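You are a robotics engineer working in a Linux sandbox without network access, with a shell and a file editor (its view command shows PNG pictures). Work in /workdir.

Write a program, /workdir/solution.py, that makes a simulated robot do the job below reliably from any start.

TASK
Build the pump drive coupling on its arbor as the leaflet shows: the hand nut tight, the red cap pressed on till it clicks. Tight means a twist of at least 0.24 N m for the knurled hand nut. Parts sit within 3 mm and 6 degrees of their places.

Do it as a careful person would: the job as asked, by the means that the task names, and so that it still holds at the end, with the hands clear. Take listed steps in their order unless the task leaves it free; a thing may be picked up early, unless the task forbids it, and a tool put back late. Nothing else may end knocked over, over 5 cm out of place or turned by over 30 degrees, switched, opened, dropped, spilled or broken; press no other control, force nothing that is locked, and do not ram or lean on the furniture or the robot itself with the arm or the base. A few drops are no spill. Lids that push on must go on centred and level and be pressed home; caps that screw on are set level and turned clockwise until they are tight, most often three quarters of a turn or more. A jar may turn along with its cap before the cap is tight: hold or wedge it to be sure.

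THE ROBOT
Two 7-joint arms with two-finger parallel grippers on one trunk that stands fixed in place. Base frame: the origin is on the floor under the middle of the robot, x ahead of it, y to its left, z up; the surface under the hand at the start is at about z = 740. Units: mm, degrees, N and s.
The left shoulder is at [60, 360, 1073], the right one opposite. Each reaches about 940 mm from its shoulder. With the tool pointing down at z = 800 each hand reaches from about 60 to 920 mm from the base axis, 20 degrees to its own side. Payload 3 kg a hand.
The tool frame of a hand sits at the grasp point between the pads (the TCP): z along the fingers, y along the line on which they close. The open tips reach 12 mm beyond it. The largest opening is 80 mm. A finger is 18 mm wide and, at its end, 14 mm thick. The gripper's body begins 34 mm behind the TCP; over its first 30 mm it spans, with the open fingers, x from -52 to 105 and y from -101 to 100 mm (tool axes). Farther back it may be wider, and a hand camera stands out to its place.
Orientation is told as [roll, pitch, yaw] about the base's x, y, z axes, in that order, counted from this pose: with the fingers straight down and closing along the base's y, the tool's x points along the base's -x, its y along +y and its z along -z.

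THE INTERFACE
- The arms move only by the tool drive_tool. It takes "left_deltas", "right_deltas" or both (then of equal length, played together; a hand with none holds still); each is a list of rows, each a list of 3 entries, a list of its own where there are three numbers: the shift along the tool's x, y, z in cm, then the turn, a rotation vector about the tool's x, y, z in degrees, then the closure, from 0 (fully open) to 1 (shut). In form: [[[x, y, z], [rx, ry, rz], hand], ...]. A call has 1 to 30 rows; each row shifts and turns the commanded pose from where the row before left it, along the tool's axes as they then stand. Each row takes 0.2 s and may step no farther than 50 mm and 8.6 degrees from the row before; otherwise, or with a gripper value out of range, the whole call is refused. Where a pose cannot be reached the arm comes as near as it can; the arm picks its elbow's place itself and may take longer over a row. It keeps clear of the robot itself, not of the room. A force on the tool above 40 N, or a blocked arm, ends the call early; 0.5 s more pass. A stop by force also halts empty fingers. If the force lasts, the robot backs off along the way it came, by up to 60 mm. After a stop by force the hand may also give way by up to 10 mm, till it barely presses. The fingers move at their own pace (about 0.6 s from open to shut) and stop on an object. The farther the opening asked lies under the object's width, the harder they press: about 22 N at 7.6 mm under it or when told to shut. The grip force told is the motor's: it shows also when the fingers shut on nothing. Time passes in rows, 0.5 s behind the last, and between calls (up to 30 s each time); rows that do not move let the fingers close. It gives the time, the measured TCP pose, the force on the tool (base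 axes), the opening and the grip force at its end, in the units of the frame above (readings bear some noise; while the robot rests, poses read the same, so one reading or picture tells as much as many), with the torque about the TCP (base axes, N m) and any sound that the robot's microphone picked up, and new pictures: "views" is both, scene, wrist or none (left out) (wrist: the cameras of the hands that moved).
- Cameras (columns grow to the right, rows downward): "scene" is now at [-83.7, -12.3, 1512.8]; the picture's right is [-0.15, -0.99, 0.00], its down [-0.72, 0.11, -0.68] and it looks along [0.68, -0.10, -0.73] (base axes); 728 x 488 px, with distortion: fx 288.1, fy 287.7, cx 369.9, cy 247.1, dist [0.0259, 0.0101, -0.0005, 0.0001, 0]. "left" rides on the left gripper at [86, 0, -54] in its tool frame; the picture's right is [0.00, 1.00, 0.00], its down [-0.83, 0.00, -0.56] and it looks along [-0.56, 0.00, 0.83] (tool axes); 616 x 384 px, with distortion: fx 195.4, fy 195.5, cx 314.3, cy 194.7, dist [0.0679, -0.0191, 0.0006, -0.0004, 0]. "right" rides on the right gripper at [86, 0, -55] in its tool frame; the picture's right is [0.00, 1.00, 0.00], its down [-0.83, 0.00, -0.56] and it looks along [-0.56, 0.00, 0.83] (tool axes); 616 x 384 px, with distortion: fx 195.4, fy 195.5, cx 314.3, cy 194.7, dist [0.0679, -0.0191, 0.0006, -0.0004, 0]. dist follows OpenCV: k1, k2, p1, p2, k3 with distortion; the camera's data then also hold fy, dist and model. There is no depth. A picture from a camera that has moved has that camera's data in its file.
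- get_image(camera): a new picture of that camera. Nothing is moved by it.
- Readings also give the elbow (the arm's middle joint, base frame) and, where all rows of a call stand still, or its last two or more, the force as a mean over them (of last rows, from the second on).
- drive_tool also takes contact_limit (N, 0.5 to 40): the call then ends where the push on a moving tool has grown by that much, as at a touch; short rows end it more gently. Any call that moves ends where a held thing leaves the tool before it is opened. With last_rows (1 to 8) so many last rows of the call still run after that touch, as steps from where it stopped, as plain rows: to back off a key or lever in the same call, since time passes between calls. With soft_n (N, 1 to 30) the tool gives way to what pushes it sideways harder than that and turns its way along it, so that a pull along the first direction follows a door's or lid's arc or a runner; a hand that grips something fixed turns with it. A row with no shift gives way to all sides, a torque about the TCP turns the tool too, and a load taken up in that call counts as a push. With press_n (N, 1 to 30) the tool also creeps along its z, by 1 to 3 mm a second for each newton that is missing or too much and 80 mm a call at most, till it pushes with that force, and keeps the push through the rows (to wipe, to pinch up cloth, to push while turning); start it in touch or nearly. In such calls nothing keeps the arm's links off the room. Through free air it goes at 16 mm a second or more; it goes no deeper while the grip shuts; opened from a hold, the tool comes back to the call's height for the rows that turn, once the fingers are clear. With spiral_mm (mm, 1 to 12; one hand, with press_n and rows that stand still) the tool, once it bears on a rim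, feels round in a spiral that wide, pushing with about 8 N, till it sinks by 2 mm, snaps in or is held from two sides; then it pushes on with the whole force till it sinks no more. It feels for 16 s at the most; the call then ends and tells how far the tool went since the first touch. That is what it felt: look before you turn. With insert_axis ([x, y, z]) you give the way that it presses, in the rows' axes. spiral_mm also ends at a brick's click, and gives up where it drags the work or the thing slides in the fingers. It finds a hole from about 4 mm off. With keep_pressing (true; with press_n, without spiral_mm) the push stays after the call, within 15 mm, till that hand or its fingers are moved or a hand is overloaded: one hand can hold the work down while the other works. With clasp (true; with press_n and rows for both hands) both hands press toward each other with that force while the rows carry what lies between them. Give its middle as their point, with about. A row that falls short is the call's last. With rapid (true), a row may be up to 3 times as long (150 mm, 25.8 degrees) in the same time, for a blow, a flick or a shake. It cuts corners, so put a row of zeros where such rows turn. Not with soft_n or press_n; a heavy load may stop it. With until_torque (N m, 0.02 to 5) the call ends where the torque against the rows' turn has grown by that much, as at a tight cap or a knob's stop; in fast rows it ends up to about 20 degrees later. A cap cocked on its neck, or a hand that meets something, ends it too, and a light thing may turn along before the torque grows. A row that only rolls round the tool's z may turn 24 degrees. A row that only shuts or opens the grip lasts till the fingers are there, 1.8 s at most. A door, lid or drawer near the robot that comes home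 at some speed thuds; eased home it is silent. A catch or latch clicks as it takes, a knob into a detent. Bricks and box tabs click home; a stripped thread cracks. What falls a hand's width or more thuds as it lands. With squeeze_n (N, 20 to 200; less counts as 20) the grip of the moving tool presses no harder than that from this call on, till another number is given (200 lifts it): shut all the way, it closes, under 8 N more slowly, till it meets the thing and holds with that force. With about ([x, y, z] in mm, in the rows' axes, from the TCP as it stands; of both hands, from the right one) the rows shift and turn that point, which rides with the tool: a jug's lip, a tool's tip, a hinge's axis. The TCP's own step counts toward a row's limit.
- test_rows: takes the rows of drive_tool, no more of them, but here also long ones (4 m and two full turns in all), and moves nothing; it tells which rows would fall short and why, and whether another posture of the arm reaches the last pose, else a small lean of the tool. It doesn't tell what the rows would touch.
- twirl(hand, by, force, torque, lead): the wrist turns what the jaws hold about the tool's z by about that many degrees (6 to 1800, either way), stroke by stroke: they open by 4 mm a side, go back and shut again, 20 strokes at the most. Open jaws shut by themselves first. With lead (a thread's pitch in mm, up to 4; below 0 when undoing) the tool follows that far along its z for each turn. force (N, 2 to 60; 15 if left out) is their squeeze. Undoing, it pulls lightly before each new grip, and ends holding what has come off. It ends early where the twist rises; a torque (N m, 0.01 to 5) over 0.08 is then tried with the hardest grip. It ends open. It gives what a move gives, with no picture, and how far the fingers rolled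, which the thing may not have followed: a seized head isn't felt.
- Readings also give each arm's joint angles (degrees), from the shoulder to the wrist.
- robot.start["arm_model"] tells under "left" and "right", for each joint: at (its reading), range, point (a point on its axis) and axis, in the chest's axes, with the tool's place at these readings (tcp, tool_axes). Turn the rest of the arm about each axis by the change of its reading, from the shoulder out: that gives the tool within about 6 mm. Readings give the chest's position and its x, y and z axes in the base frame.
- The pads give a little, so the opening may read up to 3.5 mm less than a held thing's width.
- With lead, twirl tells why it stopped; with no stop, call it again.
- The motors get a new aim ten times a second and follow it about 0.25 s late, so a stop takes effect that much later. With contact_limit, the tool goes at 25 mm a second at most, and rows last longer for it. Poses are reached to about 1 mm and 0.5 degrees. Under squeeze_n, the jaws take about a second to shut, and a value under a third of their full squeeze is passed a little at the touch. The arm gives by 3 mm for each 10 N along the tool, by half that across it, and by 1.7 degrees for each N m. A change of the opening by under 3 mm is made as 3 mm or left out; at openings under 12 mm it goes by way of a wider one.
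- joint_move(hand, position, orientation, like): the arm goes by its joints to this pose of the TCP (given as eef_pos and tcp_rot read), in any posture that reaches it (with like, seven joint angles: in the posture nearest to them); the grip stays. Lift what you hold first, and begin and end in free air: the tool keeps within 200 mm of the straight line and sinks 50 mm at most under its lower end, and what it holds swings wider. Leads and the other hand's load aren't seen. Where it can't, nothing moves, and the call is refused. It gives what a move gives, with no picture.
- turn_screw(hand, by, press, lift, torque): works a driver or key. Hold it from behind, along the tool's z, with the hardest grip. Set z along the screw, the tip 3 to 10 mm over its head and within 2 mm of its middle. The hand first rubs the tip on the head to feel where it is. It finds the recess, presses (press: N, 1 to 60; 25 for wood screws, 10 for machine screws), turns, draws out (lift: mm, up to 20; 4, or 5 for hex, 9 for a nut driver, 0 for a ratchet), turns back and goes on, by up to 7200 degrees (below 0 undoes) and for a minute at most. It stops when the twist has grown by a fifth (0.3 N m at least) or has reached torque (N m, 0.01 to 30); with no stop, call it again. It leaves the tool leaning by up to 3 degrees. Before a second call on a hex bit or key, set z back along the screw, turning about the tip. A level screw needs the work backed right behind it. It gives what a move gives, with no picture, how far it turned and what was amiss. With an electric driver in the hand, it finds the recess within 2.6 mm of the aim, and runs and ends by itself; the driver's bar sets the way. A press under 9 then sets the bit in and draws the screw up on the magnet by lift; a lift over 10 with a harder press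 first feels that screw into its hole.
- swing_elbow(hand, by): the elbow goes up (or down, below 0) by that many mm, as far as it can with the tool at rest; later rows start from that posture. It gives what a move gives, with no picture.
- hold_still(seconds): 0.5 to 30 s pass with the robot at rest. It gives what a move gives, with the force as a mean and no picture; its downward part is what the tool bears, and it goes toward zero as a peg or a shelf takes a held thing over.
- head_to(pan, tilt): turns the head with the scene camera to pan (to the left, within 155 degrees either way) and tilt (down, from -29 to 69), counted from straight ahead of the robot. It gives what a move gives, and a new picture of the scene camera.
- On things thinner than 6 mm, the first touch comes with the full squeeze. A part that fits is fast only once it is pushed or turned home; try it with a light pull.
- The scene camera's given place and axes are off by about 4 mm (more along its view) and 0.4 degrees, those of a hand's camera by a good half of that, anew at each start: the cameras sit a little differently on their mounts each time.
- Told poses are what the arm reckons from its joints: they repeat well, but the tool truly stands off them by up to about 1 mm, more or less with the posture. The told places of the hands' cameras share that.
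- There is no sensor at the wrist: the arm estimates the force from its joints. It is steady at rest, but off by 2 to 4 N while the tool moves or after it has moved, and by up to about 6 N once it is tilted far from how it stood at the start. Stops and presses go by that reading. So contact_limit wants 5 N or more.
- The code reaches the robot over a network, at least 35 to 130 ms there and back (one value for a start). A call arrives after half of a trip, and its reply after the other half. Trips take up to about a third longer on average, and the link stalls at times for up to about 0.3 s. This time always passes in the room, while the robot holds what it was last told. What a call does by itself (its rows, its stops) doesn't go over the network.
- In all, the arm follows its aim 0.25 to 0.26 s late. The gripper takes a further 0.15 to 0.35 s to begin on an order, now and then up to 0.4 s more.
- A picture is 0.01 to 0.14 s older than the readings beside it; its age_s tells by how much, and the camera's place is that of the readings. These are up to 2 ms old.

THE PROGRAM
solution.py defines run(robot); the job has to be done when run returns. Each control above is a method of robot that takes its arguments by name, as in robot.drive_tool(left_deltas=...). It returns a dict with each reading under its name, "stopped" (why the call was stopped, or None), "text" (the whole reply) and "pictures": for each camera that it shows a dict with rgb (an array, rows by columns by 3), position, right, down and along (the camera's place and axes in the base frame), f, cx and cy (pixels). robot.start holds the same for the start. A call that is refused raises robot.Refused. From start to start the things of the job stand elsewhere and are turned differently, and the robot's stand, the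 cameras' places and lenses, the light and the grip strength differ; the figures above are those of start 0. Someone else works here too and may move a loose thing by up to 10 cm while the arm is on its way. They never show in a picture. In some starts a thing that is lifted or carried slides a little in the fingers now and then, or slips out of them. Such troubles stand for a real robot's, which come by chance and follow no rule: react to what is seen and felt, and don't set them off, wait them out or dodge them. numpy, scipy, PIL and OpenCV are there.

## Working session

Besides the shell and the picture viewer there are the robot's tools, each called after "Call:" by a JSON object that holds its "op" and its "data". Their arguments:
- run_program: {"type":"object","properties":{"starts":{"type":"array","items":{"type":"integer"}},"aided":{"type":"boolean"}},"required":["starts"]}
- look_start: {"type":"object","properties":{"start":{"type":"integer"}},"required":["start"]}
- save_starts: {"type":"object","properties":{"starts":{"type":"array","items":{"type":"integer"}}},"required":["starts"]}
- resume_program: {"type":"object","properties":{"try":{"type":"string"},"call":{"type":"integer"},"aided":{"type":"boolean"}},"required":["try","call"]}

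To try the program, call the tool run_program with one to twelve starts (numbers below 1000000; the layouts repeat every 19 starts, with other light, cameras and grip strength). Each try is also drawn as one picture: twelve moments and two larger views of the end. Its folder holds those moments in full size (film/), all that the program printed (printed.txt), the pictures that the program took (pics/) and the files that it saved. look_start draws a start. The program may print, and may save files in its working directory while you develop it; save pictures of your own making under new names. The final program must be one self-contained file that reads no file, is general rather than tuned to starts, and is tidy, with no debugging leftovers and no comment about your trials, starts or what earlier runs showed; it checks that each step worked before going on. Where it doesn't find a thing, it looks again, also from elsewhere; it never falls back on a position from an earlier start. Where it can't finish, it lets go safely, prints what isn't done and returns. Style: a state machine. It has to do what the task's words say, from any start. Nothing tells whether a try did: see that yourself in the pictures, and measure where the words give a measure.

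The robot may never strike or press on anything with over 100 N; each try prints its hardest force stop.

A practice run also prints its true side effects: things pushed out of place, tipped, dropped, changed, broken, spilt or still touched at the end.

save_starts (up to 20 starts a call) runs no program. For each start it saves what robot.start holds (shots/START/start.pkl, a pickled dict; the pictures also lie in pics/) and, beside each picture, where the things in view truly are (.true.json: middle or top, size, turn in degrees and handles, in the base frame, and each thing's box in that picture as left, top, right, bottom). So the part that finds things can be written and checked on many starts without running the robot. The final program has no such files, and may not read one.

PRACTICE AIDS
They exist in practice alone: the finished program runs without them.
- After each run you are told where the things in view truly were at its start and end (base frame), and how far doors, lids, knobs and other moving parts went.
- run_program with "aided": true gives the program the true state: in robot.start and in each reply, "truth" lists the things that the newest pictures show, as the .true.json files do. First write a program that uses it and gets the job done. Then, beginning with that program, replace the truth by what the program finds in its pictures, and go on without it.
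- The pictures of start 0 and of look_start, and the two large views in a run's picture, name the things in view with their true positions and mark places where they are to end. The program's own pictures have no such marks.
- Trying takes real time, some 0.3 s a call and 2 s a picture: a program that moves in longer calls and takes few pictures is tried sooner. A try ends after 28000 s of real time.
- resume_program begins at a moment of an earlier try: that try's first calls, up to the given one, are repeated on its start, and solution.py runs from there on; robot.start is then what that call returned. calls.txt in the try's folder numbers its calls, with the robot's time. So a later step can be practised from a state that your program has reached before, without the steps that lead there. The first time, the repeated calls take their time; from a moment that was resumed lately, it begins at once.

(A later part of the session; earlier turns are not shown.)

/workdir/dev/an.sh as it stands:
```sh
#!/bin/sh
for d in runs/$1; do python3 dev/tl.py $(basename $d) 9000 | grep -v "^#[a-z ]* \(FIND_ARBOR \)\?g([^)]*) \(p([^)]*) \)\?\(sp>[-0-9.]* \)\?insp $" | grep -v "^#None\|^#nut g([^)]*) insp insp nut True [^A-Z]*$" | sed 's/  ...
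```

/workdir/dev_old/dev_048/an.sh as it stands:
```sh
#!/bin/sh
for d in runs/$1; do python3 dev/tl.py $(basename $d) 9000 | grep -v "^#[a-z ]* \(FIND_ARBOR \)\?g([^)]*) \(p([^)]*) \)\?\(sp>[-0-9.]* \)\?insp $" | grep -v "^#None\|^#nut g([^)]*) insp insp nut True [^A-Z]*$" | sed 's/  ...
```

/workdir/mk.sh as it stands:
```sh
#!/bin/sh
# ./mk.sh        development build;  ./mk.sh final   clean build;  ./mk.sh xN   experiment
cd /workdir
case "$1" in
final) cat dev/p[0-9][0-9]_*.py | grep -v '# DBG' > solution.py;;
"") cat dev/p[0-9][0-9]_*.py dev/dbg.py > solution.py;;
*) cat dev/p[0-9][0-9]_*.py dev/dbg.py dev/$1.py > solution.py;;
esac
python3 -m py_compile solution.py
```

```bash
cd /workdir; dev/an.sh '050_start162' 1200; dev/an.sh '050*' 3000 | grep '#nut'; for d in runs/050*; do echo $d; cat $d/printed.txt | head -20; done
```

```text
050_start162 
#drive hub FIND_ARBOR s(0.5 e2 t0) STUDY st(l0 0.71 e[-0.6 2.2 -0.2] t0) g(r y90 t45 c13) p(t45) insp 
#pin g(r y100 t15 c9) drop RECOVER LOST SURVEY s(0.78 e1 t90) T(pin [609, -2, 746] 90) g(r y90 t15 c9) insp(z2.35 s0.7 n154 t[0.0]) 
#pin g(r y180 t15 c12) close(0.33 e[-2.8, 2.6, -0.5]) MISS SURVEY s(0.75 e1 t90) STUDY st(l0 0.56 e[-0.5 2.2 -0.5] t0) g(r y190 t15 c13) close(0.36 e[1.1, -0.1, -0.5]) MISS SURVEY s(0.62 e2 t90) s(0.59 e1 t0) s(0.55 e3 t0) STUDY st(l0 0.66 e[1.8 -0. -0.5] t0) g(r y190 t15 c13) close(0.41 e[2.6, 0.2, -0.5]) insp 
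#pin STUDY st(l0 0.57 e[-0.8 3.6 -0.5] t0) g(r y180 t15 c12) close(0.35 e[-1.0, 4.3, -0.5]) insp 
#pin STUDY st(l90 0.72 e[0.2 1.7 -0.1] t90) g(r y155 t45 c30) close(0.41 e[0.2, 3.1, -0.1]) p(t-45) ih([5. 0.63 -4.62] -0.0 0.72 49 err [-1.8 3.8 -0.1] tilt 3) insp 
#pump hub g(r y110 t30 c12) p(t30) drop RECOVER LOST SURVEY STUDY st(l0 0.78 e[-0.6 2.2 -0.4] t0) g(r y110 t30 c12) p(t30) ih([0.1 0.87 -3.72] -0.33 0.77 301 err [-0.9 1.9 -0.8] tilt 0 yaw 0.2) insp 
#nut g(r y-30 t52 c18) STUDY st(l90 0.77 e[1.7 -0.6 -1.1] t90) g(r y86 t45 c12) close(0.31 e[0.1, -3.1, -1.1]) p(t-45) STAGE set down [395.77 -4.48 757.22] 226.64 -9.28 STUDY st(l180 0.71 e[-0.8 1.7 -0.1] t180) g(l y-110 t52 c63) STAGE set down [399.57 0.45 764.01] -226.64 -24.12 STUDY st(l90 0.81 e[2. -0.7 -0.1] t90) g(r y133 t45 c12) close(0.3 e[2.3, -1.0, -0.1]) p(t-45) sp>0.4 insp insp nut True [-0.17 -0.36 95.9] 0.64 err [-1. 1.7 -0.4] tilt 0 
#cap g(l y-60 t15 c7) off [0.7 -0.1 -6.7] 7.09 insp 
#nut SURVEY s(0.58 e0 t0) SURVEY s(0.4 e1 t0) SURVEY s(0.28 e0 t0) SURVEY s(0.2 e0 t0) SURVEY s(0.14 e1 t0) SURVEY s(0.1 e1 t0) SURVEY s(0.07 e1 t0) SURVEY s(0.05 e1 t0) SURVEY
#nut g(r y-80 t52 c26) STUDY st(l90 0.77 e[0.6 0. -1.1] t90) g(r y87 t45 c14) close(0.42 e[-0.1, -3.6, -1.1]) p(t-45) STAGE set down [397.38 -2.78 757.97] 226.64 -25.22 elbow refused [600. -370. 1280.] 0.0 0.0 STUDY st(l180 0.73 e[-1.7 0.8 -0.1] t180) g(r y110 t52 c63) STAGE set down [399.54 -0.48 763.54] 226.64 -24.22 STUDY st(l90 0.83 e[-1.1 0.7 -1.1] t90) g(l y-135 t45 c13) p(t-45) insp insp nut True [-0.14 0.03 96.17] 0.61 err [0.8 0.8 -0.1] tilt 0 
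#nut g(r y-60 t52 c20) STUDY st(l90 0.76 e[-1.1 -0.7 -1.1] t90) g(r y88 t45 c16) close(0.37 e[-0.3, -4.0, -1.1]) p(t-45) STAGE set down [397.38 -92.08 758.55] 218.45 -25.52 STUDY st(l180 0.79 e[1.1 1.7 -0.1] t180) g(r y70 t52 c63) STAGE set down [399.88 -90.1 763.73] 218.45 -24.22 STUDY st(l90 0.83 e[1.2 1.1 -1.1] t90) g(l y-140 t45 c15) p(t-45) sp>-1.3 insp insp nut True [-0.52 -0.01 95.75] 0.64 err [-1.1 -0.7 -0.6] tilt  
#nut g(r y-80 t52 c23) STUDY st(l90 0.79 e[0.4 -0.2 -1.1] t90) g(r y84 t45 c13) close(0.47 e[-0.3, -3.5, -1.1]) p(t-45) STAGE set down [494.25 94.45 756.87] 46.3 -9.38 STUDY st(l180 0.72 e[0.4 -0.5 -0.1] t180) g(l y-60 t52 c63) STAGE set down [399.78 0.24 763.88] -226.64 -24.22 STUDY st(l90 0.82 e[-0. -0.4 -1.1] t90) g(r y134 t45 c13) close(0.37 e[-0.9, 0.1, -1.1]) p(t-45) insp insp nut True [0.17 -0.18 96.5] 0.74 err [-0.9 1.4 0.7] tilt 0 
#nut g(r y190 t52 c64) STUDY st(l90 0.8 e[0.4 -0.1 -0.1] t90) g(r y83 t45 c14) close(0.46 e[0.6, -3.5, -0.1]) p(t-45) STAGE elbow refused [395.9 -4.34 757.99] 226.64 -9.38 elbow refused [395.72 -34.15 757.99] 224.14 -9.38 elbow refused [396.08 25.5 757.99] 228.92 -9.38 elbow refused [425.55 -33.97 757.99] 221.73 -9.38 elbow refused [395.53 -63.95 757.99] 221.42 -9.38 elbow refused [425.37 -63.76 757.99] 219.04 -9.38 elbow refused [425.73 -4.16 757.99] 224.22 -9.38 elbow refused [395.33 -93.71 757.99] 218.45 -9.38 elbow refused [425.18 -93.52 757.99] 216.12 -9.38 elbow refused [455.06 -93.34 757.99] 214.02 -9.38 elbow refused [394.04 -0.17 757.99] 181.64 -9.38 set down [396.25 55.36 757.49] 231.01 -9.38 elbow refused [600. -370. 1280.] 0.0 0.0 elbow refused [500. -100. 1100.] 0.0 0.0 STUDY st(l180 0.76 e[0.1 -0.5 -0.1] t180) g(l y-70 t52 c63) STAGE set down [399.72 0.3 763.18] -226.64 -24.22 STUDY st(l90 0.84 e[-0.1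 -0. -1.1] t90) g(r y135 t45 c14) p(t-45) sp>-1.4 insp insp(z-2.29 s0.76 n77 t[0.0]) nut True [-0.14 -0.46 95.04] 0.76 err [1.3 0.8 -1.2] tilt 0 
#nut g(r y-30 t52 c18) STUDY st(l90 0.77 e[1.7 -0.6 -1.1] t90) g(r y86 t45 c12) close(0.31 e[0.1, -3.1, -1.1]) p(t-45) STAGE set down [395.77 -4.48 757.22] 226.64 -9.28 STUDY st(l180 0.71 e[-0.8 1.7 -0.1] t180) g(l y-110 t52 c63) STAGE set down [399.57 0.45 764.01] -226.64 -24.12 STUDY st(l90 0.81 e[2. -0.7 -0.1] t90) g(r y133 t45 c12) close(0.3 e[2.3, -1.0, -0.1]) p(t-45) sp>0.4 insp insp nut True [-0.17 -0.36 95.9] 0.64 err [-1. 1.7 -0.4] tilt 0 
runs/050_start146
The drive hub could not be taken where it was seen; looking again.
Not done: nut, cap (8 tries to find the part where a hand can take it failed).
runs/050_start149
The drive hub has slipped out of the fingers; looking for it.
The bush could not be taken where it was seen; looking again.
The washer has slipped out of the fingers; looking for it.
The coupling is built.
runs/050_start154
The coupling is built.
runs/050_start155
The bush has slipped out of the fingers; looking for it.
The coupling is built.
runs/050_start161
The collar could not be taken where it was seen; looking again.
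The coupling is built.
runs/050_start162
The pin has slipped out of the fingers; looking for it.
The pin could not be taken where it was seen; looking again.
The pin could not be taken where it was seen; looking again.
The pump hub has slipped out of the fingers; looking for it.
The coupling is built.
```

```bash
cd /workdir; grep -n "STATE" runs/050_start162/log.txt | grep -n pin | head -5; awk '/STATE choose pin/{c++} c>=3 && c<=7' runs/050_start162/log.txt | cut -c1-220 | head -120
```

```text
22:98:STATE choose pin 197.8
23:101:STATE approach pin 167.0
24:110:STATE grip pin 214.3
25:112:STATE carry pin 218.8
26:116:STATE recover pin 221.8
STATE choose pin 324.9
  grasp right [766.98 -41.79 768.92] 180.0 15 o 34.0 tip 15 0.0 0 0 sk 0.0 cost 11.88 q3 23.9
STATE approach pin 324.9
   pic 147
   nb bush [-0.14 -0.5  -0.01] 0.93 56
   nb pin [-1.78  0.15  0.  ] 0.64 39
   nb pin [ 2.15  0.32 -0.01] 0.54 28
   nb pin rack [-3.21  0.88 -0.04] 0.83 158
   pic 149
  close [-1.78  0.38  0.01] 0.0 0.33 59 err [-2.8  2.6 -0.5] tilt 0
STATE miss pin 333.1
STATE survey pin 335.2
   pic 153
   pic 155
   pic 157
   pic 159
   pic 162
   pic 164
   pic 166
   pic 168
STATE take_stock pin 367.8
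   stock leaflet [ 839.71 -193.05  739.92] 0 1.0 err [-91.3  -3.1  -1.6] tilt 0 yaw 0.5
   stock pin rack [725.4  140.61 739.84] 0 0.78 err [ 0.4  0.6 -0.2] tilt 0 yaw -0.1
   stock washer stand [ 610.86 -446.1   740.01] 179 1.0 err [0.9 0.9 0. ] tilt 0 yaw 0.2
   stock pump hub [ 678.24 -281.79  739.88] 19 0.8 err [ 0.2  0.2 -0.4] tilt 0 yaw -0.4
   stock bush [ 546.05 -477.48  740.  ] 0 0.74 err [ 2.   0.5 -0.5] tilt 0
   stock bush [ 765.41 -172.36  740.  ] 0 0.71 err [ 0.4  0.6 -0.5] tilt 0
   stock bush [ 737.56 -465.44  740.01] 0 0.7 err [ 1.6  1.6 -0.5] tilt 0
   stock bush [ 762.12 -407.81  740.01] 0 0.69 err [ 2.1  2.2 -0.5] tilt 0
   stock cap [499.87 272.77 739.99] 0 0.92 err [ 1.9 -1.2 -0.4] tilt 0
   stock nut [ 565.39 -252.61  740.  ] 0 0.85 err [-0.6  1.4 -0.1] tilt 0
   stock washer [ 610.53 -444.62  751.99] 0 0.8 err [ 0.5  2.4 -0.2] tilt 0
   stock pin [627.45 -12.81 745.9 ] 140 0.75 err [-0.5 -0.7 -0.1] tilt 90
   stock pin [585.2  212.39 740.  ] 0 0.72 err [ 2.2  0.4 -0.5] tilt 0
   stock pin [767.2  -42.07 740.  ] 0 0.6 err [-0.8  1.9 -0.5] tilt 0
   TILTED {'name': 'drive pin', 'centre': [609.0, -2.0, 746.0], 'size': [12.0, 12.0, 44.0], 'yaw': 63.0, 'tilt': 90, 'foot_top_z': [738.0, 754.0]}
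STATE choose pin 367.8
STATE study pin 367.8
   pic 172
   pic 175
  study [ 0.33  0.24 -0.01] 0 [0. 0. 1.] 0.56 err [-0.5  2.2 -0.5] tilt 0
STATE choose pin 397.8
  grasp right [585.2  212.39 768.92] 190.0 15 o 34.0 tip 15 0.0 0 0 sk 0.0 cost 13.11 q3 10.1
STATE approach pin 397.8
   pic 178
   nb cap [-3.36  1.53  0.  ] 0.95 22
   nb pin [ 1.23  4.52 -0.01] 0.83 29
   nb pin [-1.82  1.19  0.  ] 0.46 38
   nb pin rack [-1.07  1.94 -0.03] 0.94 198
   pic 180
  close [-1.12 -0.49 -0.  ] 0.0 0.36 58 err [ 1.1 -0.1 -0.5] tilt 0
STATE miss pin 407.4
STATE survey pin 409.5
   pic 183
   pic 185
   pic 187
   pic 189
   pic 192
   pic 194
   pic 196
   pic 198
   pic 202
   pic 205
   pic 208
   pic 211
   pic 215
   pic 218
   pic 221
   pic 224
STATE take_stock pin 492.5
   stock leaflet [ 839.71 -193.05  739.92] 0 1.0 err [-91.3  -3.1  -1.6] tilt 0 yaw 0.5
   stock pin rack [724.84 140.99 739.91] 0 0.77 err [-0.2  1.  -0.1] tilt 0 yaw 0.0
   stock washer stand [ 610.16 -445.88  739.98] -1 1.0 err [ 0.2  1.1 -0. ] tilt 0 yaw 0.3
   stock pump hub [ 678.27 -280.35  739.68] 19 0.73 err [ 0.3  1.7 -0.6] tilt 0 yaw -0.2
   stock bush [ 736.5  -465.5   740.01] 0 0.83 err [ 0.5  1.5 -0.5] tilt 0
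   stock bush [ 544.62 -478.59  739.99] 0 0.8 err [ 0.6 -0.6 -0.5] tilt 0
   stock bush [ 760.99 -408.39  740.01] 0 0.79 err [ 1.   1.6 -0.5] tilt 0
   stock bush [ 764.7  -170.72  740.  ] 0 0.76 err [-0.3  2.3 -0.5] tilt 0
   stock cap [497.68 273.77 740.  ] 0 0.85 err [-0.3 -0.2 -0.3] tilt 0
   stock nut [ 565.57 -252.23  740.  ] 0 0.71 err [-0.4  1.8 -0.1] tilt 0
   stock washer [ 609.85 -446.36  752.01] 0 0.78 err [-0.2  0.6 -0.2] tilt 0
   stock pin [625.55 -12.32 745.9 ] 160 0.62 err [-2.5 -0.4 -0.1] tilt 90
   stock pin [583.25 213.26 740.01] 0 0.59 err [ 0.3  1.3 -0.5] tilt 0
   stock pin [767.37 -40.79 740.  ] 0 0.55 err [-0.6  3.2 -0.5] tilt 0
   TILTED {'name': 'drive pin', 'centre': [609.0, -2.0, 746.0], 'size': [12.0, 12.0, 44.0], 'yaw': 63.0, 'tilt': 90, 'foot_top_z': [738.0, 754.0]}
STATE choose pin 492.5
STATE study pin 492.5
   pic 230
   pic 233
   pic 236
   pic 239
  study [ 1.53 -1.31 -0.03] 0 [0. 0. 1.] 0.66 err [ 1.8 -0.  -0.5] tilt 0
STATE choose pin 555.3
  grasp right [584.78 211.95 768.91] 190.0 15 o 34.0 tip 15 0.0 0 0 sk 0.0 cost 13.2 q3 8.4
STATE approach pin 529.6
   pic 244
   nb cap [-1.78  1.22  0.  ] 0.77 22
   nb pin [ 3.15  4.06 -0.01] 0.79 29
   nb pin [-1.88  1.49  0.  ] 0.42 38
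   nb pin rack [-0.68  1.71 -0.07] 0.96 198
   pic 246
  close [0.8  0.29 0.  ] 0.0 0.41 58 err [ 2.6  0.2 -0.5] tilt 0
STATE grip pin 572.8
  width 11.3 held [-7.19  0.   28.  ]
STATE carry pin 577.5
  put -30 15.0 0.0 cost 5.62
STATE align pin 587.0
   pic 254
  register [ 0.19  0.43 -0.37] 0.76 263
  inhand [0.67 0.86 0.54] -0.14 0.64 36 err [-1.3  1.8  0.5] tilt 0
  host [-0.27 -0.11  0.31] 0.35 0.81 215
STATE insert pin 594.2
   [256] stopped in row 9 (right hand): F changed by as much as was asked; ..
  down 8.4 [-0.3  0.9 -1.2] [-0.28  0.53]
   [257] stopped in row 4 (right hand): F changed by as much as was asked; ..
  down 0.9 [-0.9  1.3  0.2] [-0.06  0.47]
STATE release pin 598.0
STATE inspect pin 601.2
   pic 260
  register [-0.12  0.13 -0.1 ] 0.83 243
```

```bash
cd /workdir; wc -l dev/p*.py; cat dev/p70_job.py
```

```text
   12 dev/p00_head.py
  233 dev/p10_geom.py
   99 dev/p20_models.py
  186 dev/p30_view.py
  283 dev/p40_find.py
  210 dev/p50_arm.py
  251 dev/p60_plan.py
  711 dev/p70_job.py
   37 dev/pins.py
 2022 total


# ---------------------------------------------------------------- the job

NUT_TWIST = 0.26
NUT_DRAG = 2.0
PUMP_HUB_PLAY = 2.5
FIRM_SQUEEZE = 30.0
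SURE = 0.6
PLAIN = 0.55
LOOKOUTS = [(470, 330), (710, 330), (710, 90), (470, 90)]


class Stuck(Exception):
    """The job can't go on."""


class Interrupted(Exception):
    """A move through free air ended early."""


class Tries(collections.Counter):
    """How often each step has been tried."""

    def count(self, what, most=np.inf):
        """Counts one more try, and gives the number of those before it."""
        if self[what] >= most:
            raise Stuck(f"{most} tries to {what} failed")
        self[what] += 1
        return self[what] - 1


class Job:
    """A state machine: each state does one step, checks it and returns the next state.

    tries counts the steps taken for the present part, seeking those taken since a hand last held it.
    """

    def __init__(self, robot):
        self.robot = robot
        self.arms = [Arm(robot, "left"), Arm(robot, "right")]
        self.arbor, self.calibrated, self.firm, self.clicked = None, False, False, False
        self.tall, self.holders, self.loose, self.stack = [], [], [], []
        self.views, self.refuted, self.fruitless = [], [], []
        self.fallen, self.unconfirmed = {}, []
        self.grasp = self.gripped = self.held = self.put = self.nut = None
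        self.tries, self.seeking = Tries(), Tries()

    def run(self):
        state = self.find_arbor
        while state:
            note('STATE', state.__name__, self.kind and self.kind.name, self.arm.reply['time_s'])  # DBG
            try:
                state = state()
            except Interrupted:
                state = self.recover
            except Exception as reason:
                note('GIVE UP', __import__('traceback').format_exc())  # DBG
                state = self.give_up(reason)

    # ---- what is known

    @property
    def kind(self):
        """The kind of part that comes next."""
        return ORDER[len(self.stack)] if len(self.stack) < len(ORDER) else None

    def bodies(self, but=None):
        known = [self.arbor] + self.stack + self.tall + self.holders + self.loose
        return [body for body in known if body not in (but, None)]

    def fitted(self, kind):
        return [thing for thing in self.stack if thing.kind is kind]

    def places(self):
        """The poses that the next part may have when it is home."""
        spots, yaw = [self.arbor.pose.p], self.arbor.pose.yaw
        if self.kind is PIN:
            spots = [self.stack[0].pose.out([*hole, 0]) for hole in HOLES]
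        elif self.kind is BUSH:
            spots = [pin.pose.p for pin in self.fitted(PIN)]
        elif self.kind is PUMP_HUB:
            yaw += np.mean([wrap(heading(bush.pose.p - spots[0]) - yaw - HOLE_ANGLES[0], 90)
                            for bush in self.fitted(BUSH)])
        return [upright(*spot[:2], self.arbor.pose.p[2] + self.kind.seat, yaw) for spot in spots
                if all(norm((spot - other.pose.p)[:2]) > 15 for other in self.fitted(self.kind))]

    def place(self):
        """The place that the present part is bound for."""
        return min(self.places(), key=lambda place: norm(place.p - self.put.place.p))

    def host(self):
        """The part that takes the present one, or None if the arbor does."""
        return min(self.fitted({PIN: DRIVE_HUB, BUSH: PIN}.get(self.kind)), default=None,
                   key=lambda thing: norm(thing.pose.p - self.put.place.p))

    def holding(self):
        return self.grasp.holds(self.arm.width)

    def rise(self):
        """How far the held part is above its place."""
        return (self.arm.pose * self.held).p[2] - self.put.place.p[2]

    def credit(self, thing):
        """How far to believe in a thing: the less, the more often the hand has come for it in vain."""
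        return 0.7 ** sum(other.kind is thing.kind and norm(other.centre - thing.centre) < 15 for other in self.refuted)

    def tried_in_vain(self, grasp):
        """Tells whether the hand has failed to get down to a grasp much like this one."""
        aim = grasp.aim
        return any(arm is grasp.arm and norm(other.p - aim.p) < 8 and abs(other.yaw - aim.yaw) < 12
                   and abs(other.tilt - aim.tilt) < 3 for arm, other in self.fruitless)

    def shift_arbor(self, pose):
        change = pose * self.arbor.pose.inverse()
        for thing in self.stack:
            thing.pose = change * thing.pose
        self.arbor.pose = self.arm.arbor = pose

    def register(self, view, part):
        """Moves the arbor and all on it to where this view shows them."""
        start = upright(*self.arbor.pose.p[:2], BENCH, self.arbor.pose.yaw)
        fit = fit_model([view], ARBOR.solids, start, [3, 3, 0.5, 0, 0, 0.3], self.bodies(self.arbor) + [part],
                        (7, 5, 3, 2, 1.5, 1.5))
        note('  register', fit.pose.p - self.arbor.pose.p, fit.support, fit.count)  # DBG
        if fit.support > 0.45 and fit.count > 40:
            self.shift_arbor(fit.pose)

    # ---- moving about

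    def way_to(self, arm, aim):
        """Aims from where the hand is, up, across and down to this aim; None if there is no way."""
        start, end = (point.at_height(max(point.p[2], TRAVEL)) for point in (arm.aim, aim))
        across = route(arm, start, end, self.tall)
        if across:
            way = [start] + across + [aim]
            if clearance(arm.elbow_path(way), self.tall, 2 * ELBOW_ROOM) > ELBOW_ROOM:
                return way
            note('  elbow refused', aim.p, aim.yaw, aim.tilt)  # DBG
        return None

    def can_go(self, arm, aim):
        self.use(arm)
        way = self.way_to(arm, aim)
        return bool(way) and arm.reaches(way)

    def glide(self, *aims, **options):
        """Moves the working hand through free air."""
        if self.arm.move(*aims, rest=2, **options):
            raise Interrupted

    def go(self, aim):
        way = self.way_to(self.arm, aim)
        if not way:
            raise Interrupted
        self.glide(*way)

    def park(self):
        """Takes the working hand home; if the elbow is in the way, the arm is first set right in the open."""
        arm = self.arm
        if norm(arm.aim.p - arm.home.p) > 1:
            halts = [arm.home] if self.way_to(arm, arm.home) else [Aim([500, 100 * arm.side, 1100], 0), arm.home]
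            for halt in halts:
                self.glide(*self.way_to(arm, halt) or [arm.aim.at_height(max(arm.aim.p[2], TRAVEL)), halt])
                arm.untwist()

    def use(self, arm):
        """Makes this the working arm, and takes the other one out of its way."""
        if arm is not self.arm:
            self.park()
            self.arm = arm
            if arm.arbor:
                self.shift_arbor(arm.arbor)

    def straighten(self):
        """Lets the working arm start afresh from home if its elbow has wandered far."""
        if abs(self.arm.joints[2]) > 40:
            self.park()

    # ---- looking

    def look_round(self, round_number):
        """Pictures of the bench from both hands; each round takes them from other places."""
        shift, yaw = [(0, 0), (-45, 20), (-20, -20), (-70, 0)][round_number % 4]
        views = []
        self.straighten()
        for arm in sorted(self.arms, key=lambda arm: arm is not self.arm):
            self.use(arm)
            arm.closure = 0.0
            for x, y in LOOKOUTS[::(-1) ** round_number]:
                aim = Aim([x + shift, (y + shift / 2) * arm.side, 950], yaw * arm.side)
                if self.way_to(arm, aim):
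                    self.go(aim)
                    views.append(arm.look())
        return views

    def look_about(self, spot):
        """Pictures of a spot from close by, from each side that the nearer hand can get to."""
        arm, views = self.arms[int(spot[1] < 0)], []
        self.use(arm)
        arm.closure = 0.0
        for yaw in arm.easy_yaw(spot) + np.array([-135, -45, 45, 135]):
            for back, height in itertools.product((50, 130, 210), (BENCH + 120, TRAVEL)):
                aim = Aim(spot - back * flat(yaw), yaw).at_height(height)
                if arm.strain(aim) < 8 and room_above(arm, aim, (80,), self.bodies()) > 10 and self.can_go(arm, aim):
                    self.go(aim)
                    views.append(arm.look())
                    break
        return views

    def search(self, kind, views, area, fallen=False, close=False):
        """The things of this kind that the views show in an area, the likeliest first."""
        rests = [turned(kind, range(0, 180, 10 if kind is PIN else 15) if lean == 90 or kind is RACK else [0], lean)
                 for lean in (kind.leans if fallen else [0])]
        if kind is WASHER:
            rests.append([kind.resting().raised(STAND.height)])
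        bodies = self.bodies()
        spots = free_spots(area, 3 if kind.radius < 40 else 6, bodies, fallen)
        tries = 3 + ORDER[len(self.stack):].count(kind) + 2 * (kind is PIN)
        things = [Thing(kind, fit.pose, fit.support) for fit in find(views, kind, spots, rests, bodies, tries, close)]
        for thing in things:
            thing.support *= self.credit(thing)
        return sorted(things, key=lambda thing: -thing.support)

    # ---- states: finding things

    def find_arbor(self):
        round_number = self.tries.count("find the arbor and the leaflet", 3)
        self.arbor, self.tall = None, []
        for arm in self.arms:
            self.arm = arm
            self.glide(arm.aim.at_height(arm.home.p[2]), arm.home)
        self.views = self.look_round(round_number)
        fits = find(self.views, ARBOR, free_spots((400, 900, -400, 400), 6, []), [turned(ARBOR, range(-90, 90, 15))])
        if not fits:
            return self.find_arbor
        self.arbor = Thing(ARBOR, fits[0].pose, margin=1)
        x, y, _ = self.arbor.pose.p
        fits = find(self.views, LEAFLET, free_spots((x + 90, x + 330, y - 280, y + 280), 6, []),
                    [[upright(0, 0, 0, yaw) for yaw in range(-12, 13, 3)]], [self.arbor])
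        if not fits:
            return self.find_arbor
        leaflet = Thing(LEAFLET, fits[0].pose, margin=8)
        self.tall = [leaflet] + find_walls(self.views, self.arbor.pose.p, [self.arbor, leaflet])
        return self.calibrate

    def calibrate(self):
        """Corrects each hand's camera by looking at the bare arbor from three sides."""
        self.tries.count("calibrate the cameras", 3)
        for arm in sorted(self.arms, key=lambda arm: arm is not self.arm):
            self.use(arm)
            above, views = self.arbor.pose.p + (ARBOR_TIP + 38) * UP, []
            for yaw in (0, 90, 180):
                (self.glide if views else self.go)(Aim(above, -arm.side * yaw))
                views.append(arm.look())
            fit = fit_model(views, ARBOR.solids, self.arbor.pose, [10, 10, 0.7, 0, 0, 3],
                            reaches=(9, 7, 5, 3, 2, 1.5, 1.5), mount_slack=[3, 3, 3, 0.3, 0.3, 0.3])
            note('  calib', fit.pose.p, fit.pose.yaw, fit.support, fit.mount)  # DBG
            if fit.support < 0.4:
                return self.calibrate
            arm.mount = fit.mount
            self.shift_arbor(fit.pose)
            for view in self.views:
                if view.white is arm.white:
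                    view.correct(arm.mount)
            self.views += views[::2]
        self.tall[0].pose = fit_at_rest(self.views, LEAFLET, self.tall[0].pose, shift=10).pose
        self.calibrated = True
        return self.take_stock

    def survey(self):
        """Takes new pictures of the bench; from the second time on also round the arbor and where the part fell."""
        self.robot.seen = {}; self.robot.tag = 'sv'  # DBG
        round_number = self.seeking.count("find the part where a hand can take it", 8)
        self.views = self.look_round(1 + round_number)
        if round_number:
            self.views += self.look_about(self.arbor.pose.p)
            if self.kind in self.fallen:
                self.views += self.look_about(self.fallen[self.kind])
        return self.take_stock

    def take_stock(self):
        """Finds the loose parts and their holders in the newest round of pictures."""
        stands = [holder for holder in self.holders if holder.kind is STAND]
        self.holders, self.loose = [], []
        x, y, _ = self.arbor.pose.p
        area = (x - 375, x + 390, y - 615, y + 560)
        wanted = collections.Counter(ORDER[len(self.stack):])

        def candidates(kind):
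            found = [] if kind in self.fallen else self.search(kind, self.views, area)
            if sum(thing.support > 0.55 for thing in found) < wanted[kind]:
                found = self.search(kind, self.views, area, fallen=True)
            return found

        self.holders += self.search(RACK, self.views, area)[:1]
        for kind in (DRIVE_HUB, PUMP_HUB, BUSH, CAP):
            if wanted[kind]:
                self.loose += candidates(kind)[:wanted[kind]]
        brass = [candidates(kind) for kind in (COLLAR, NUT) if wanted[kind]]
        pairs = [pair for pair in itertools.product(*filter(None, brass))
                 if len(pair) < 2 or norm(pair[0].centre - pair[1].centre) > NUT.radius]
        self.loose += max(pairs, key=lambda pair: sum(thing.support for thing in pair), default=[])
        for washer in candidates(WASHER)[:1] if wanted[WASHER] else []:
            self.loose.append(washer)
            if abs(washer.pose.p[2] - BENCH - STAND.height) < 2:
                stands = [Thing(STAND, fit_stand(self.views, washer), margin=0.5)]
        self.holders += stands
        if wanted[PIN]:
            self.loose += candidates(PIN)[:wanted[PIN]]
        dbg_stock(self); self.robot.tag = ''  # DBG
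        return self.choose

    def study(self):
        """Looks from several sides at a part that lies or is in doubt; each new look asks for less proof."""
        part = self.grasp.part
        proof = max(0.25, 0.43 - 0.06 * self.seeking.count("make the part out", 12))
        self.robot.tag = 'st'  # DBG
        views = self.look_about(part.centre)
        self.robot.tag = ''  # DBG
        part.studied = True
        if views:
            self.loose.remove(part)
            x, y, _ = part.centre
            found = self.search(part.kind, views, (x - 30, x + 30, y - 30, y + 30), fallen=True, close=True)[:1]
            for thing in found: note('  study', thing.centre - part.centre, thing.lean, thing.pose.R[:, 2], thing.support, dbg_truth(self, thing.pose))  # DBG
            if found and found[0].support > proof * self.credit(found[0]):
                found[0].studied = True
                self.loose += found
            else:
< truncated lines 342-418 >
...      self.loose.remove(part)
        self.seeking.clear()
        self.put, self.clicked = None, False
        arm.move(arm.aim.raised(20), step=10, free=False)
        return self.carry

    def miss(self):
        """The part wasn't as it seemed: the hand draws back to look again."""
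        print(f"The {self.kind.name} could not be taken where it was seen; looking again.")
        self.refuted.append(self.grasp.part)
        self.glide(self.arm.aim.at_height(TRAVEL))
        return self.survey

    def carry(self):
        """Brings the part over its place; where this hold doesn't allow that, it is set down to be taken anew."""
        if not self.holding():
            return self.lost
        if self.grasp.makeshift or self.grasp.part.suspect:
            return self.stage
        options = ranked_puts(self.arm, self.kind, self.held, self.places(), self.bodies())
        for _, put in itertools.islice(options, 25):
            if self.can_go(self.arm, put.aim(self.held, put.drop)):
                note('  put', put.yaw, put.aim(self.held).tilt, put.drop, 'cost', _)  # DBG
                self.put = put
                self.go(put.aim(self.held).at_height(TRAVEL))
                return self.align
        return self.stage

    def stage(self):
        """Sets the part down, so that it can be looked at and taken anew."""
        if not self.holding():
            return self.lost
        self.tries.count("get a hold that suits the place", 12)
        self.loose.append(self.set_down())
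        return self.choose

    def set_down(self):
        """Lays the held part on a free spot of the bench, and gives it as it should lie there."""
        arm, kind, bodies = self.arm, self.kind, self.bodies()

        def options():
            for spot in grid(range(400, 600, 30), range(-240, 241, 30), BENCH):
                room = clearance(spot[None], bodies, 150) - kind.radius
                cost = 20 * crowding(room / 5 - 3) + abs(spot[1]) / 40
                for yaw in arm.easy_yaw(spot) + 45 * arm.side + np.arange(-180, 181, 45):
                    put = bench_put(self.grasp, self.held, spot, yaw)
                    sideways = abs(wrap(yaw - heading(spot - arm.shoulder), 180))
                    yield cost + sideways / 10 + arm.strain(put.aim(self.held)), put

        for _, put in itertools.islice(cheapest_first(options(), lambda put: crowding(
                put_room(arm, kind, self.held, put, bodies))), 25):
            if self.can_go(arm, put.aim(self.held, put.drop)):
                self.go(put.aim(self.held, 30))
                low = put.aim(self.held, put.drop - 0.5)
                break
        else:
            low = arm.aim.at_height(BENCH + finger_depth(arm.aim.tilt))
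        note('  set down', low.p, low.yaw, low.tilt)  # DBG
        arm.move(low, step=5, free=False, contact_limit=7)
        part = Thing(kind, arm.pose * self.held, support=0.5)
        self.fallen[kind] = part.centre
        self.let_go()
        return part

    def let_go(self):
        self.arm.open_to(self.arm.width + 11, rest=1)
        self.held = None
        self.arm.move(self.arm.aim.raised(40), step=10, rest=2)

    def lost(self):
        """The part has left the fingers; over its place it may have fallen home."""
        print(f"The {self.kind.name} has slipped out of the fingers; looking for it.")
        self.held, self.fallen[self.kind] = None, self.arm.pose.p
        self.tries.count("keep hold of the part", 12)
        self.glide(self.arm.aim.at_height(max(self.arm.aim.p[2], TRAVEL)))
        over_place = self.put and norm((self.arm.pose.p - self.put.place.p)[:2]) < 40
        return self.inspect if over_place else self.survey

    def recover(self):
        """Goes on after a move that ended early."""
        if self.held and not self.holding():
            return self.lost
        print("A move ended early; planning anew.")
        self.tries.count("get through without a touch", 4)
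        if self.held:
            return self.carry
        self.park()
        return self.screw if self.nut else self.survey if self.calibrated else self.find_arbor

    # ---- states: putting it on

    def align(self):
        """Holds the part just over its place and measures both; a pin in doubt also higher up, clear of the arbor."""
        arm, kind = self.arm, self.kind
        again = self.tries.count("set the part on its place", 23) % 4
        if again == 3:
            return self.stage
        if arm.move(self.put.aim(self.held, min(kind.hover, self.rise() + 8)), step=10, rest=2, contact_limit=8):
            arm.move(arm.aim.raised(12), step=10, rest=2)
        if not self.holding():
            return self.lost
        self.robot.note = dict(kind=kind.name, held=(self.held.p, self.held.R), mount=arm.mount, white=arm.white, world=[(b.kind.name, b.pose.p, b.pose.R) for b in [self.arbor] + self.stack]); self.robot.tag = 'align'  # DBG
        view = arm.look()
        self.robot.note = dict(mount=arm.mount, white=arm.white); self.robot.tag = ''  # DBG
        self.register(view, Body(kind.solids, arm.pose * self.held))
        fit = find_in_hand(view, kind, self.held, self.bodies())
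        if kind is NUT and find_in_hand(view, kind, kind.reversed(self.held), self.bodies()).support > fit.support:
            note('  upside down')  # DBG
            return self.stage
        if kind is PIN and (again or norm(fit.pose.p - self.held.p) > 4):
            note('  doubt', fit.pose.p - self.held.p, fit.support)  # DBG
            self.glide(arm.aim.raised(70), step=20)
            self.robot.note = dict(kind=kind.name, held=(self.held.p, self.held.R), mount=arm.mount, white=arm.white, world=[(b.kind.name, b.pose.p, b.pose.R) for b in [self.arbor] + self.stack]); self.robot.tag = 'clear'  # DBG
            fit = find_in_hand(arm.look(), kind, self.held, self.bodies())
            self.robot.note = dict(mount=arm.mount, white=arm.white); self.robot.tag = ''  # DBG
        note('  inhand', upright(0, 0, 0, arm.aim.yaw).into((arm.pose * fit.pose).p - (arm.pose * self.held).p), rotvec(fit.pose.R @ self.held.R.T)[1], fit.support, fit.count, dbg_truth(self, arm.pose * fit.pose))  # DBG
        if fit.support > 0.4:
            self.held = fit.pose
        host = self.host()
        if host:
            others = self.bodies(host) + [Body(kind.solids, view.hand * self.held)]
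            fit = fit_model([view], host.kind.solids, host.pose, [0.7, 0.7, 0.2, 0, 0, 1], others, (3, 2, 1.5, 1.5))
            note('  host', fit.pose.p - host.pose.p, fit.pose.yaw - host.pose.yaw, fit.support, fit.count)  # DBG
            if fit.support > 0.4:
                host.pose = fit.pose
        self.put.place = self.place()
        if kind.period:
            self.put.yaw += wrap(self.put.place.yaw - (self.put.aim(self.held).pose * self.held).yaw, kind.period)
        if put_room(arm, kind, self.held, self.put, self.bodies()) < -2:
            return self.carry
        self.glide(self.put.aim(self.held, self.rise()), step=10)
        return self.insert

    def insert(self):
        """Lowers the part, and feels for the way where it meets something."""
        arm, put = self.arm, self.put
        arm.sounds, felt = "", []
        slid = max(0.0, (arm.pose * self.gripped).p[2] - (arm.pose * self.held).p[2] - 2)
        while self.rise() > put.drop + 2.5:
            before = self.rise()
            arm.move(arm.aim.raised((put.drop or -1.5) - slid - before), step=2.5, free=False, contact_limit=7)
            note('  down', round(self.rise(), 1), arm.force, (arm.pose * self.held).p[:2] - put.place.p[:2])  # DBG
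            if not self.holding():
                return self.lost
            if before - self.rise() < 1.5 and self.rise() > put.drop + 2.5:
                if felt and felt[-1] - self.rise() < 5:
                    return self.align
                felt.append(self.rise())
                arm.press(8, spiral_mm=3)
                note('  spiral', round(self.rise(), 1), arm.force, (arm.pose * self.held).p[:2] - put.place.p[:2])  # DBG
        return {CAP: self.press_cap, PUMP_HUB: self.take_up_play}.get(self.kind, self.release)

    def take_up_play(self):
        """Turns the pump hub back through its play on the bushes, since the nut will drag it clockwise."""
        aim = self.arm.aim
        back = np.clip(wrap(self.arbor.pose.yaw + NUT_DRAG - self.put.place.yaw, 90), 0, PUMP_HUB_PLAY)
        self.arm.move(Aim(aim.p, aim.yaw + back, aim.tilt), rest=2, free=False)
        note('  play', back, self.arm.force, self.arm.torque)  # DBG
        return self.release

    def press_cap(self):
        for force in (10, 14):
            if "snap" not in self.arm.sounds:
                self.arm.press(force)
                note('  press', self.rise(), self.arm.sounds)  # DBG
        self.clicked = "snap" in self.arm.sounds
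        return self.release

    def release(self):
        self.let_go()
        return self.inspect

    def seated(self, pose):
        """Fits the present part at this pose or above it: in one picture if that is plain, else in several."""
        kind, home = self.kind, self.arbor.pose.inverse() * pose
        views, fits = [], []
        for look in (lambda: [self.arm.look()], lambda: self.look_about(pose.p)):
            for view in look():
                self.register(view, Body(kind.solids, self.arbor.pose * home))
                views.append(view)
                fits.append(fits_along_seat(view, kind, self.arbor.pose * home, self.bodies()))
            best = best_of_all_views(views, kind, fits, self.bodies())
            note('  seat', len(views), best.support, best.count)  # DBG
            if best.support > (0.72 if kind is PIN else PLAIN):
                break
        note('  inspect', best.pose.p - pose.p, best.pose.yaw - pose.yaw, best.support, best.count, dbg_truth(self, best.pose))  # DBG
        return best

    def inspect(self):
        """Checks that the part sits where it belongs; one that sits too high or upside down is taken again."""
        kind, fit = self.kind, self.seated(self.place())
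        if kind is NUT and fit.support < PLAIN:
            overturned = self.seated(NUT.reversed(self.place().raised(NUT_HOME - NUT.seat)))
            fit = max(fit, overturned, key=lambda fit: fit.support)
        if fit.support < 0.42:
            self.fallen[kind] = fit.pose.p
            return self.survey
        too_high = fit.pose.p[2] - self.place().p[2]
        if kind is CAP and not self.clicked and too_high < 8:
            return self.push_cap
        if too_high > 3.5 or lean_of(fit.pose):
            self.loose.append(Thing(kind, fit.pose, studied=True))
            return self.choose
        part = Thing(kind, fit.pose.raised(-too_high), margin=1)
        if kind is NUT:
            self.nut = part
            return self.screw
        return self.next_after(part)

    def next_after(self, part):
        """Takes a part as done, and gives the state that begins with the next one."""
        self.stack.append(part)
        self.nut, self.tries, self.seeking = None, Tries(), Tries()
        return self.choose

    def push_cap(self):
        """Presses the cap on with the tips of the shut fingers."""
        arm, top = self.arm, self.place().p + CAP.height * UP
        force = 20 + 7 * self.tries.count("make the cap click", 2)
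        arm.closure = 1.0
        self.go(Aim(top + 28 * UP, arm.easy_yaw(top)))
        arm.move(arm.aim.raised(-18), step=2.5, free=False, contact_limit=6)
        arm.press(force)
        self.clicked = "snap" in arm.sounds
        note('  push', arm.pose.p - top, arm.force, arm.sounds)  # DBG
        arm.move(arm.aim.raised(40), step=10, rest=2)
        arm.open_to(40)
        return self.inspect

    # ---- states: the nut

    def nut_gap(self):
        return self.nut.pose.p[2] - self.arbor.pose.p[2] - NUT_HOME

    def stroke(self, angle, **options):
        """Grips the nut, turns it clockwise and lets go; gives the angle turned."""
        arm, nut = self.arm, self.nut
        start = Aim(nut.pose.p + (NUT.tips[0] + finger_depth(0)) * UP, arm.easy_yaw(nut.pose.p) + angle / 2)
        arm.closure = 1 - (NUT.grip + 14) / 80
        if norm((arm.aim.p - start.p)[:2]) > 5 or abs(arm.aim.tilt) > 3:
            self.go(start.raised(40))
        arm.move(start.at_height(arm.aim.p[2]), start, rest=1)
        arm.open_to(0)
        self.firm = arm.squeeze > FIRM_SQUEEZE
        if not self.holding():
            arm.open_to(NUT.grip + 14)
            raise Stuck("the nut does not sit on its thread")
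        room = max(0.0, self.nut_gap())
        arm.move(Aim(start.p - min(room, THREAD_PITCH * angle / 360) * UP, start.yaw - angle), free=False, **options)
        angle = start.yaw - arm.aim.yaw
        note('  stroke', angle, nut.pose.p[2] - BENCH, arm.width, arm.force, arm.torque)  # DBG
        pull = np.clip(0.06 * arm.force, -0.6, 0.6) * [1, 1, 0]
        nut.pose = nut.pose.shifted(pull - min(room, THREAD_PITCH * angle / 360) * UP)
        arm.open_to(NUT.grip + 14)
        return angle

    def screw(self):
        """Runs the nut down its thread."""
        while self.nut_gap() > 0.1:
            self.stroke(220)
        return self.tighten

    def tighten(self):
        """Turns the nut till it stands against the asked twist, and sees that it is down."""
        last = self.tries.count("tighten the nut", 8) >= 5
        for _ in range(1 if self.firm else 4):
            self.stroke(150)
        tight = all(self.stroke(60, until_torque=NUT_TWIST) < 40 for _ in range(2))
        self.glide(self.arm.aim.raised(40), step=10)
        fit = self.seated(self.place().raised(NUT_HOME - NUT.seat))
        note('  nut', tight, fit.pose.p - self.arbor.pose.p, fit.support, dbg_truth(self, fit.pose))  # DBG
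        if fit.pose.p[2] - self.arbor.pose.p[2] > NUT.seat - 2:
            self.nut = None
            self.loose.append(Thing(NUT, fit.pose, studied=True, suspect=True))
            return self.choose
        if fit.pose.p[2] - self.arbor.pose.p[2] > NUT_HOME + 2.5:
            self.nut.pose = fit.pose
            return self.screw
        if not tight and not last:
            return self.tighten
        if not tight:
            self.unconfirmed.append("the nut is down, but the fingers slip on it below the asked twist")
        return self.next_after(self.nut)

    # ---- the end

    def finish(self):
        self.park()
        print(f"Not done: {'; '.join(self.unconfirmed)}." if self.unconfirmed else "The coupling is built.")

    def give_up(self, reason):
        try:
            if self.held and self.holding():
                self.set_down()
            self.park()
        except (Interrupted, self.robot.Refused):
            print("The hand could not be taken clear.")
        if self.kind:
            print(f"Not done: {', '.join(kind.name for kind in ORDER[len(self.stack):])} ({reason}).")


def run(robot):
    robot = Spy(robot)  # DBG
    Job(robot).run()
```

```bash
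cd /workdir; sed -n 338,422p dev/p70_job.py; grep -h "  close " runs/04[5-9]*/log.txt runs/050*/log.txt | awk '{for(i=1;i<=NF;i++) if($i=="err"){print $(i-2)}}' | sort -n | uniq -c | head -40
```

```text
        """Picks the part to take next and the way to take it."""
        if self.kind is None:
            return self.finish
        parts = [part for part in self.loose if part.kind is self.kind]
        if not parts:
            return self.survey
        self.straighten()
        options = ranked_grasps(self.arms, parts, self.places(), self.bodies())
        for _, grasp in itertools.islice((two for two in options if not self.tried_in_vain(two[1])), 60):
            cost = _  # DBG
            self.grasp, part = grasp, grasp.part
            maybe_overturned = self.kind in self.fallen and not self.kind.flips
            if not part.studied and (part.lean or part.support < SURE or maybe_overturned):
                return self.study
            if self.can_go(grasp.arm, grasp.aim):
                g = self.grasp; note('  grasp', g.arm.name, g.aim.p, g.aim.yaw, g.tilt, 'o', g.opening, 'tip', g.tip, g.along, g.aside, g.back, 'sk', g.skew, 'cost', cost, 'q3', g.arm.joints[2])  # DBG
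                return self.approach
        if self.tall[0].margin > 3:
            self.tall[0].margin = 3
            return self.choose
        self.refuted += parts
        return self.survey

    def approach(self):
        """Looks at the part and its neighbours from above, then at the part from close by."""
        grasp, part, arm = self.grasp, self.grasp.part, self.arm
        self.seeking.count("get at the part", 14)
        arm.closure = 0.0
        self.go(grasp.aim.at_height(TRAVEL))
        if not self.undisturbed(arm.look(), part) and self.seeking.count("look for what was moved") < 2:
            return self.survey
        if grasp.room(self.bodies(part)) <= 0:
            return self.choose
        arm.closure = 1 - grasp.opening / 80
        self.glide(grasp.aim.raised(35))
        fit = examine([arm.look()], part.kind, part.pose, self.bodies(part))
        note('  close', fit.pose.p - part.pose.p, fit.pose.yaw, fit.support, fit.count, dbg_truth(self, fit.pose))  # DBG
        if fit.support > 0.4:
            part.pose = fit.pose
        elif not part.studied:
            return self.miss
        return self.grip if grasp.room(self.bodies(part)) > -1 else self.choose

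    def undisturbed(self, view, part):
        """Tells whether the part and what stands round it are still there, and fits them anew."""
        for thing in self.loose + self.holders:
            if norm(thing.centre - part.centre) < 240:
                fit = examine([view], thing.kind, thing.pose, self.bodies(thing))
                note('   nb', thing.kind.name, fit.pose.p - thing.pose.p, round(fit.support, 2), fit.count)  # DBG
                if fit.count >= 12 and thing.support > 0.5 and fit.support < (0.15 if thing.kind is PIN else 0.35):
                    return False
                if fit.count >= 12 and fit.support > 0.7 and thing in self.loose and not thing.studied:
                    thing.pose = fit.pose
        return True

    def grip(self):
        grasp, part, arm = self.grasp, self.grasp.part, self.arm
        stopped = arm.move(*[grasp.aim.raised(rise) for rise in (25, 4, 2, 0)], step=10, contact_limit=8)
        if norm(arm.pose.p - grasp.aim.p) > 3.5:
            note('  grip short', arm.pose.p - grasp.aim.p, arm.force, stopped)  # DBG
            self.fruitless.append((arm, grasp.aim))
            self.glide(arm.aim.at_height(TRAVEL))
            return self.miss if "force" in (stopped or "") else self.choose
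        self.held = self.gripped = grasp.hold(arm.pose)
        arm.open_to(0)
        note('  width', arm.width, 'held', self.held.p)  # DBG
        if not self.holding():
            self.held = None
            arm.open_to(grasp.opening)
            return self.miss
        self.loose.remove(part)
        self.seeking.clear()
        self.put, self.clicked = None, False
        arm.move(arm.aim.raised(20), step=10, free=False)
        return self.carry

    def miss(self):
        """The part wasn't as it seemed: the hand draws back to look again."""
        print(f"The {self.kind.name} could not be taken where it was seen; looking again.")
        self.refuted.append(self.grasp.part)
        self.glide(self.arm.aim.at_height(TRAVEL))
        return self.survey

    def carry(self):
        """Brings the part over its place; where this hold doesn't allow that, it is set down to be taken anew."""
      2 0.0
      2 0.01
      1 0.03
      1 0.07
      1 0.13
      1 0.3
      2 0.31
      1 0.33
      2 0.35
      2 0.36
      2 0.37
      1 0.4
      3 0.41
      3 0.42
      2 0.43
      1 0.44
      1 0.45
      4 0.46
      1 0.47
      1 0.48
      2 0.5
      3 0.51
      1 0.52
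      2 0.54
      2 0.55
      4 0.56
      2 0.57
      4 0.58
      3 0.59
      3 0.6
      6 0.62
      1 0.63
      6 0.64
      2 0.65
      1 0.66
      5 0.67
      4 0.68
      5 0.69
      8 0.7
      8 0.71
```

```bash
cd /workdir; ./mk.sh final; awk 'length>120' solution.py; grep -n -i -E "DBG|note\(|truth|pickle|Spy|open\(" solution.py; wc -l solution.py; python3 -m pyflakes solution.py 2>/dev/null; cp solution.py dev_old/final_d.py; rm -rf dev_old/dev_051; cp -r dev dev_old/dev_051
```

```text
1944 solution.py
```

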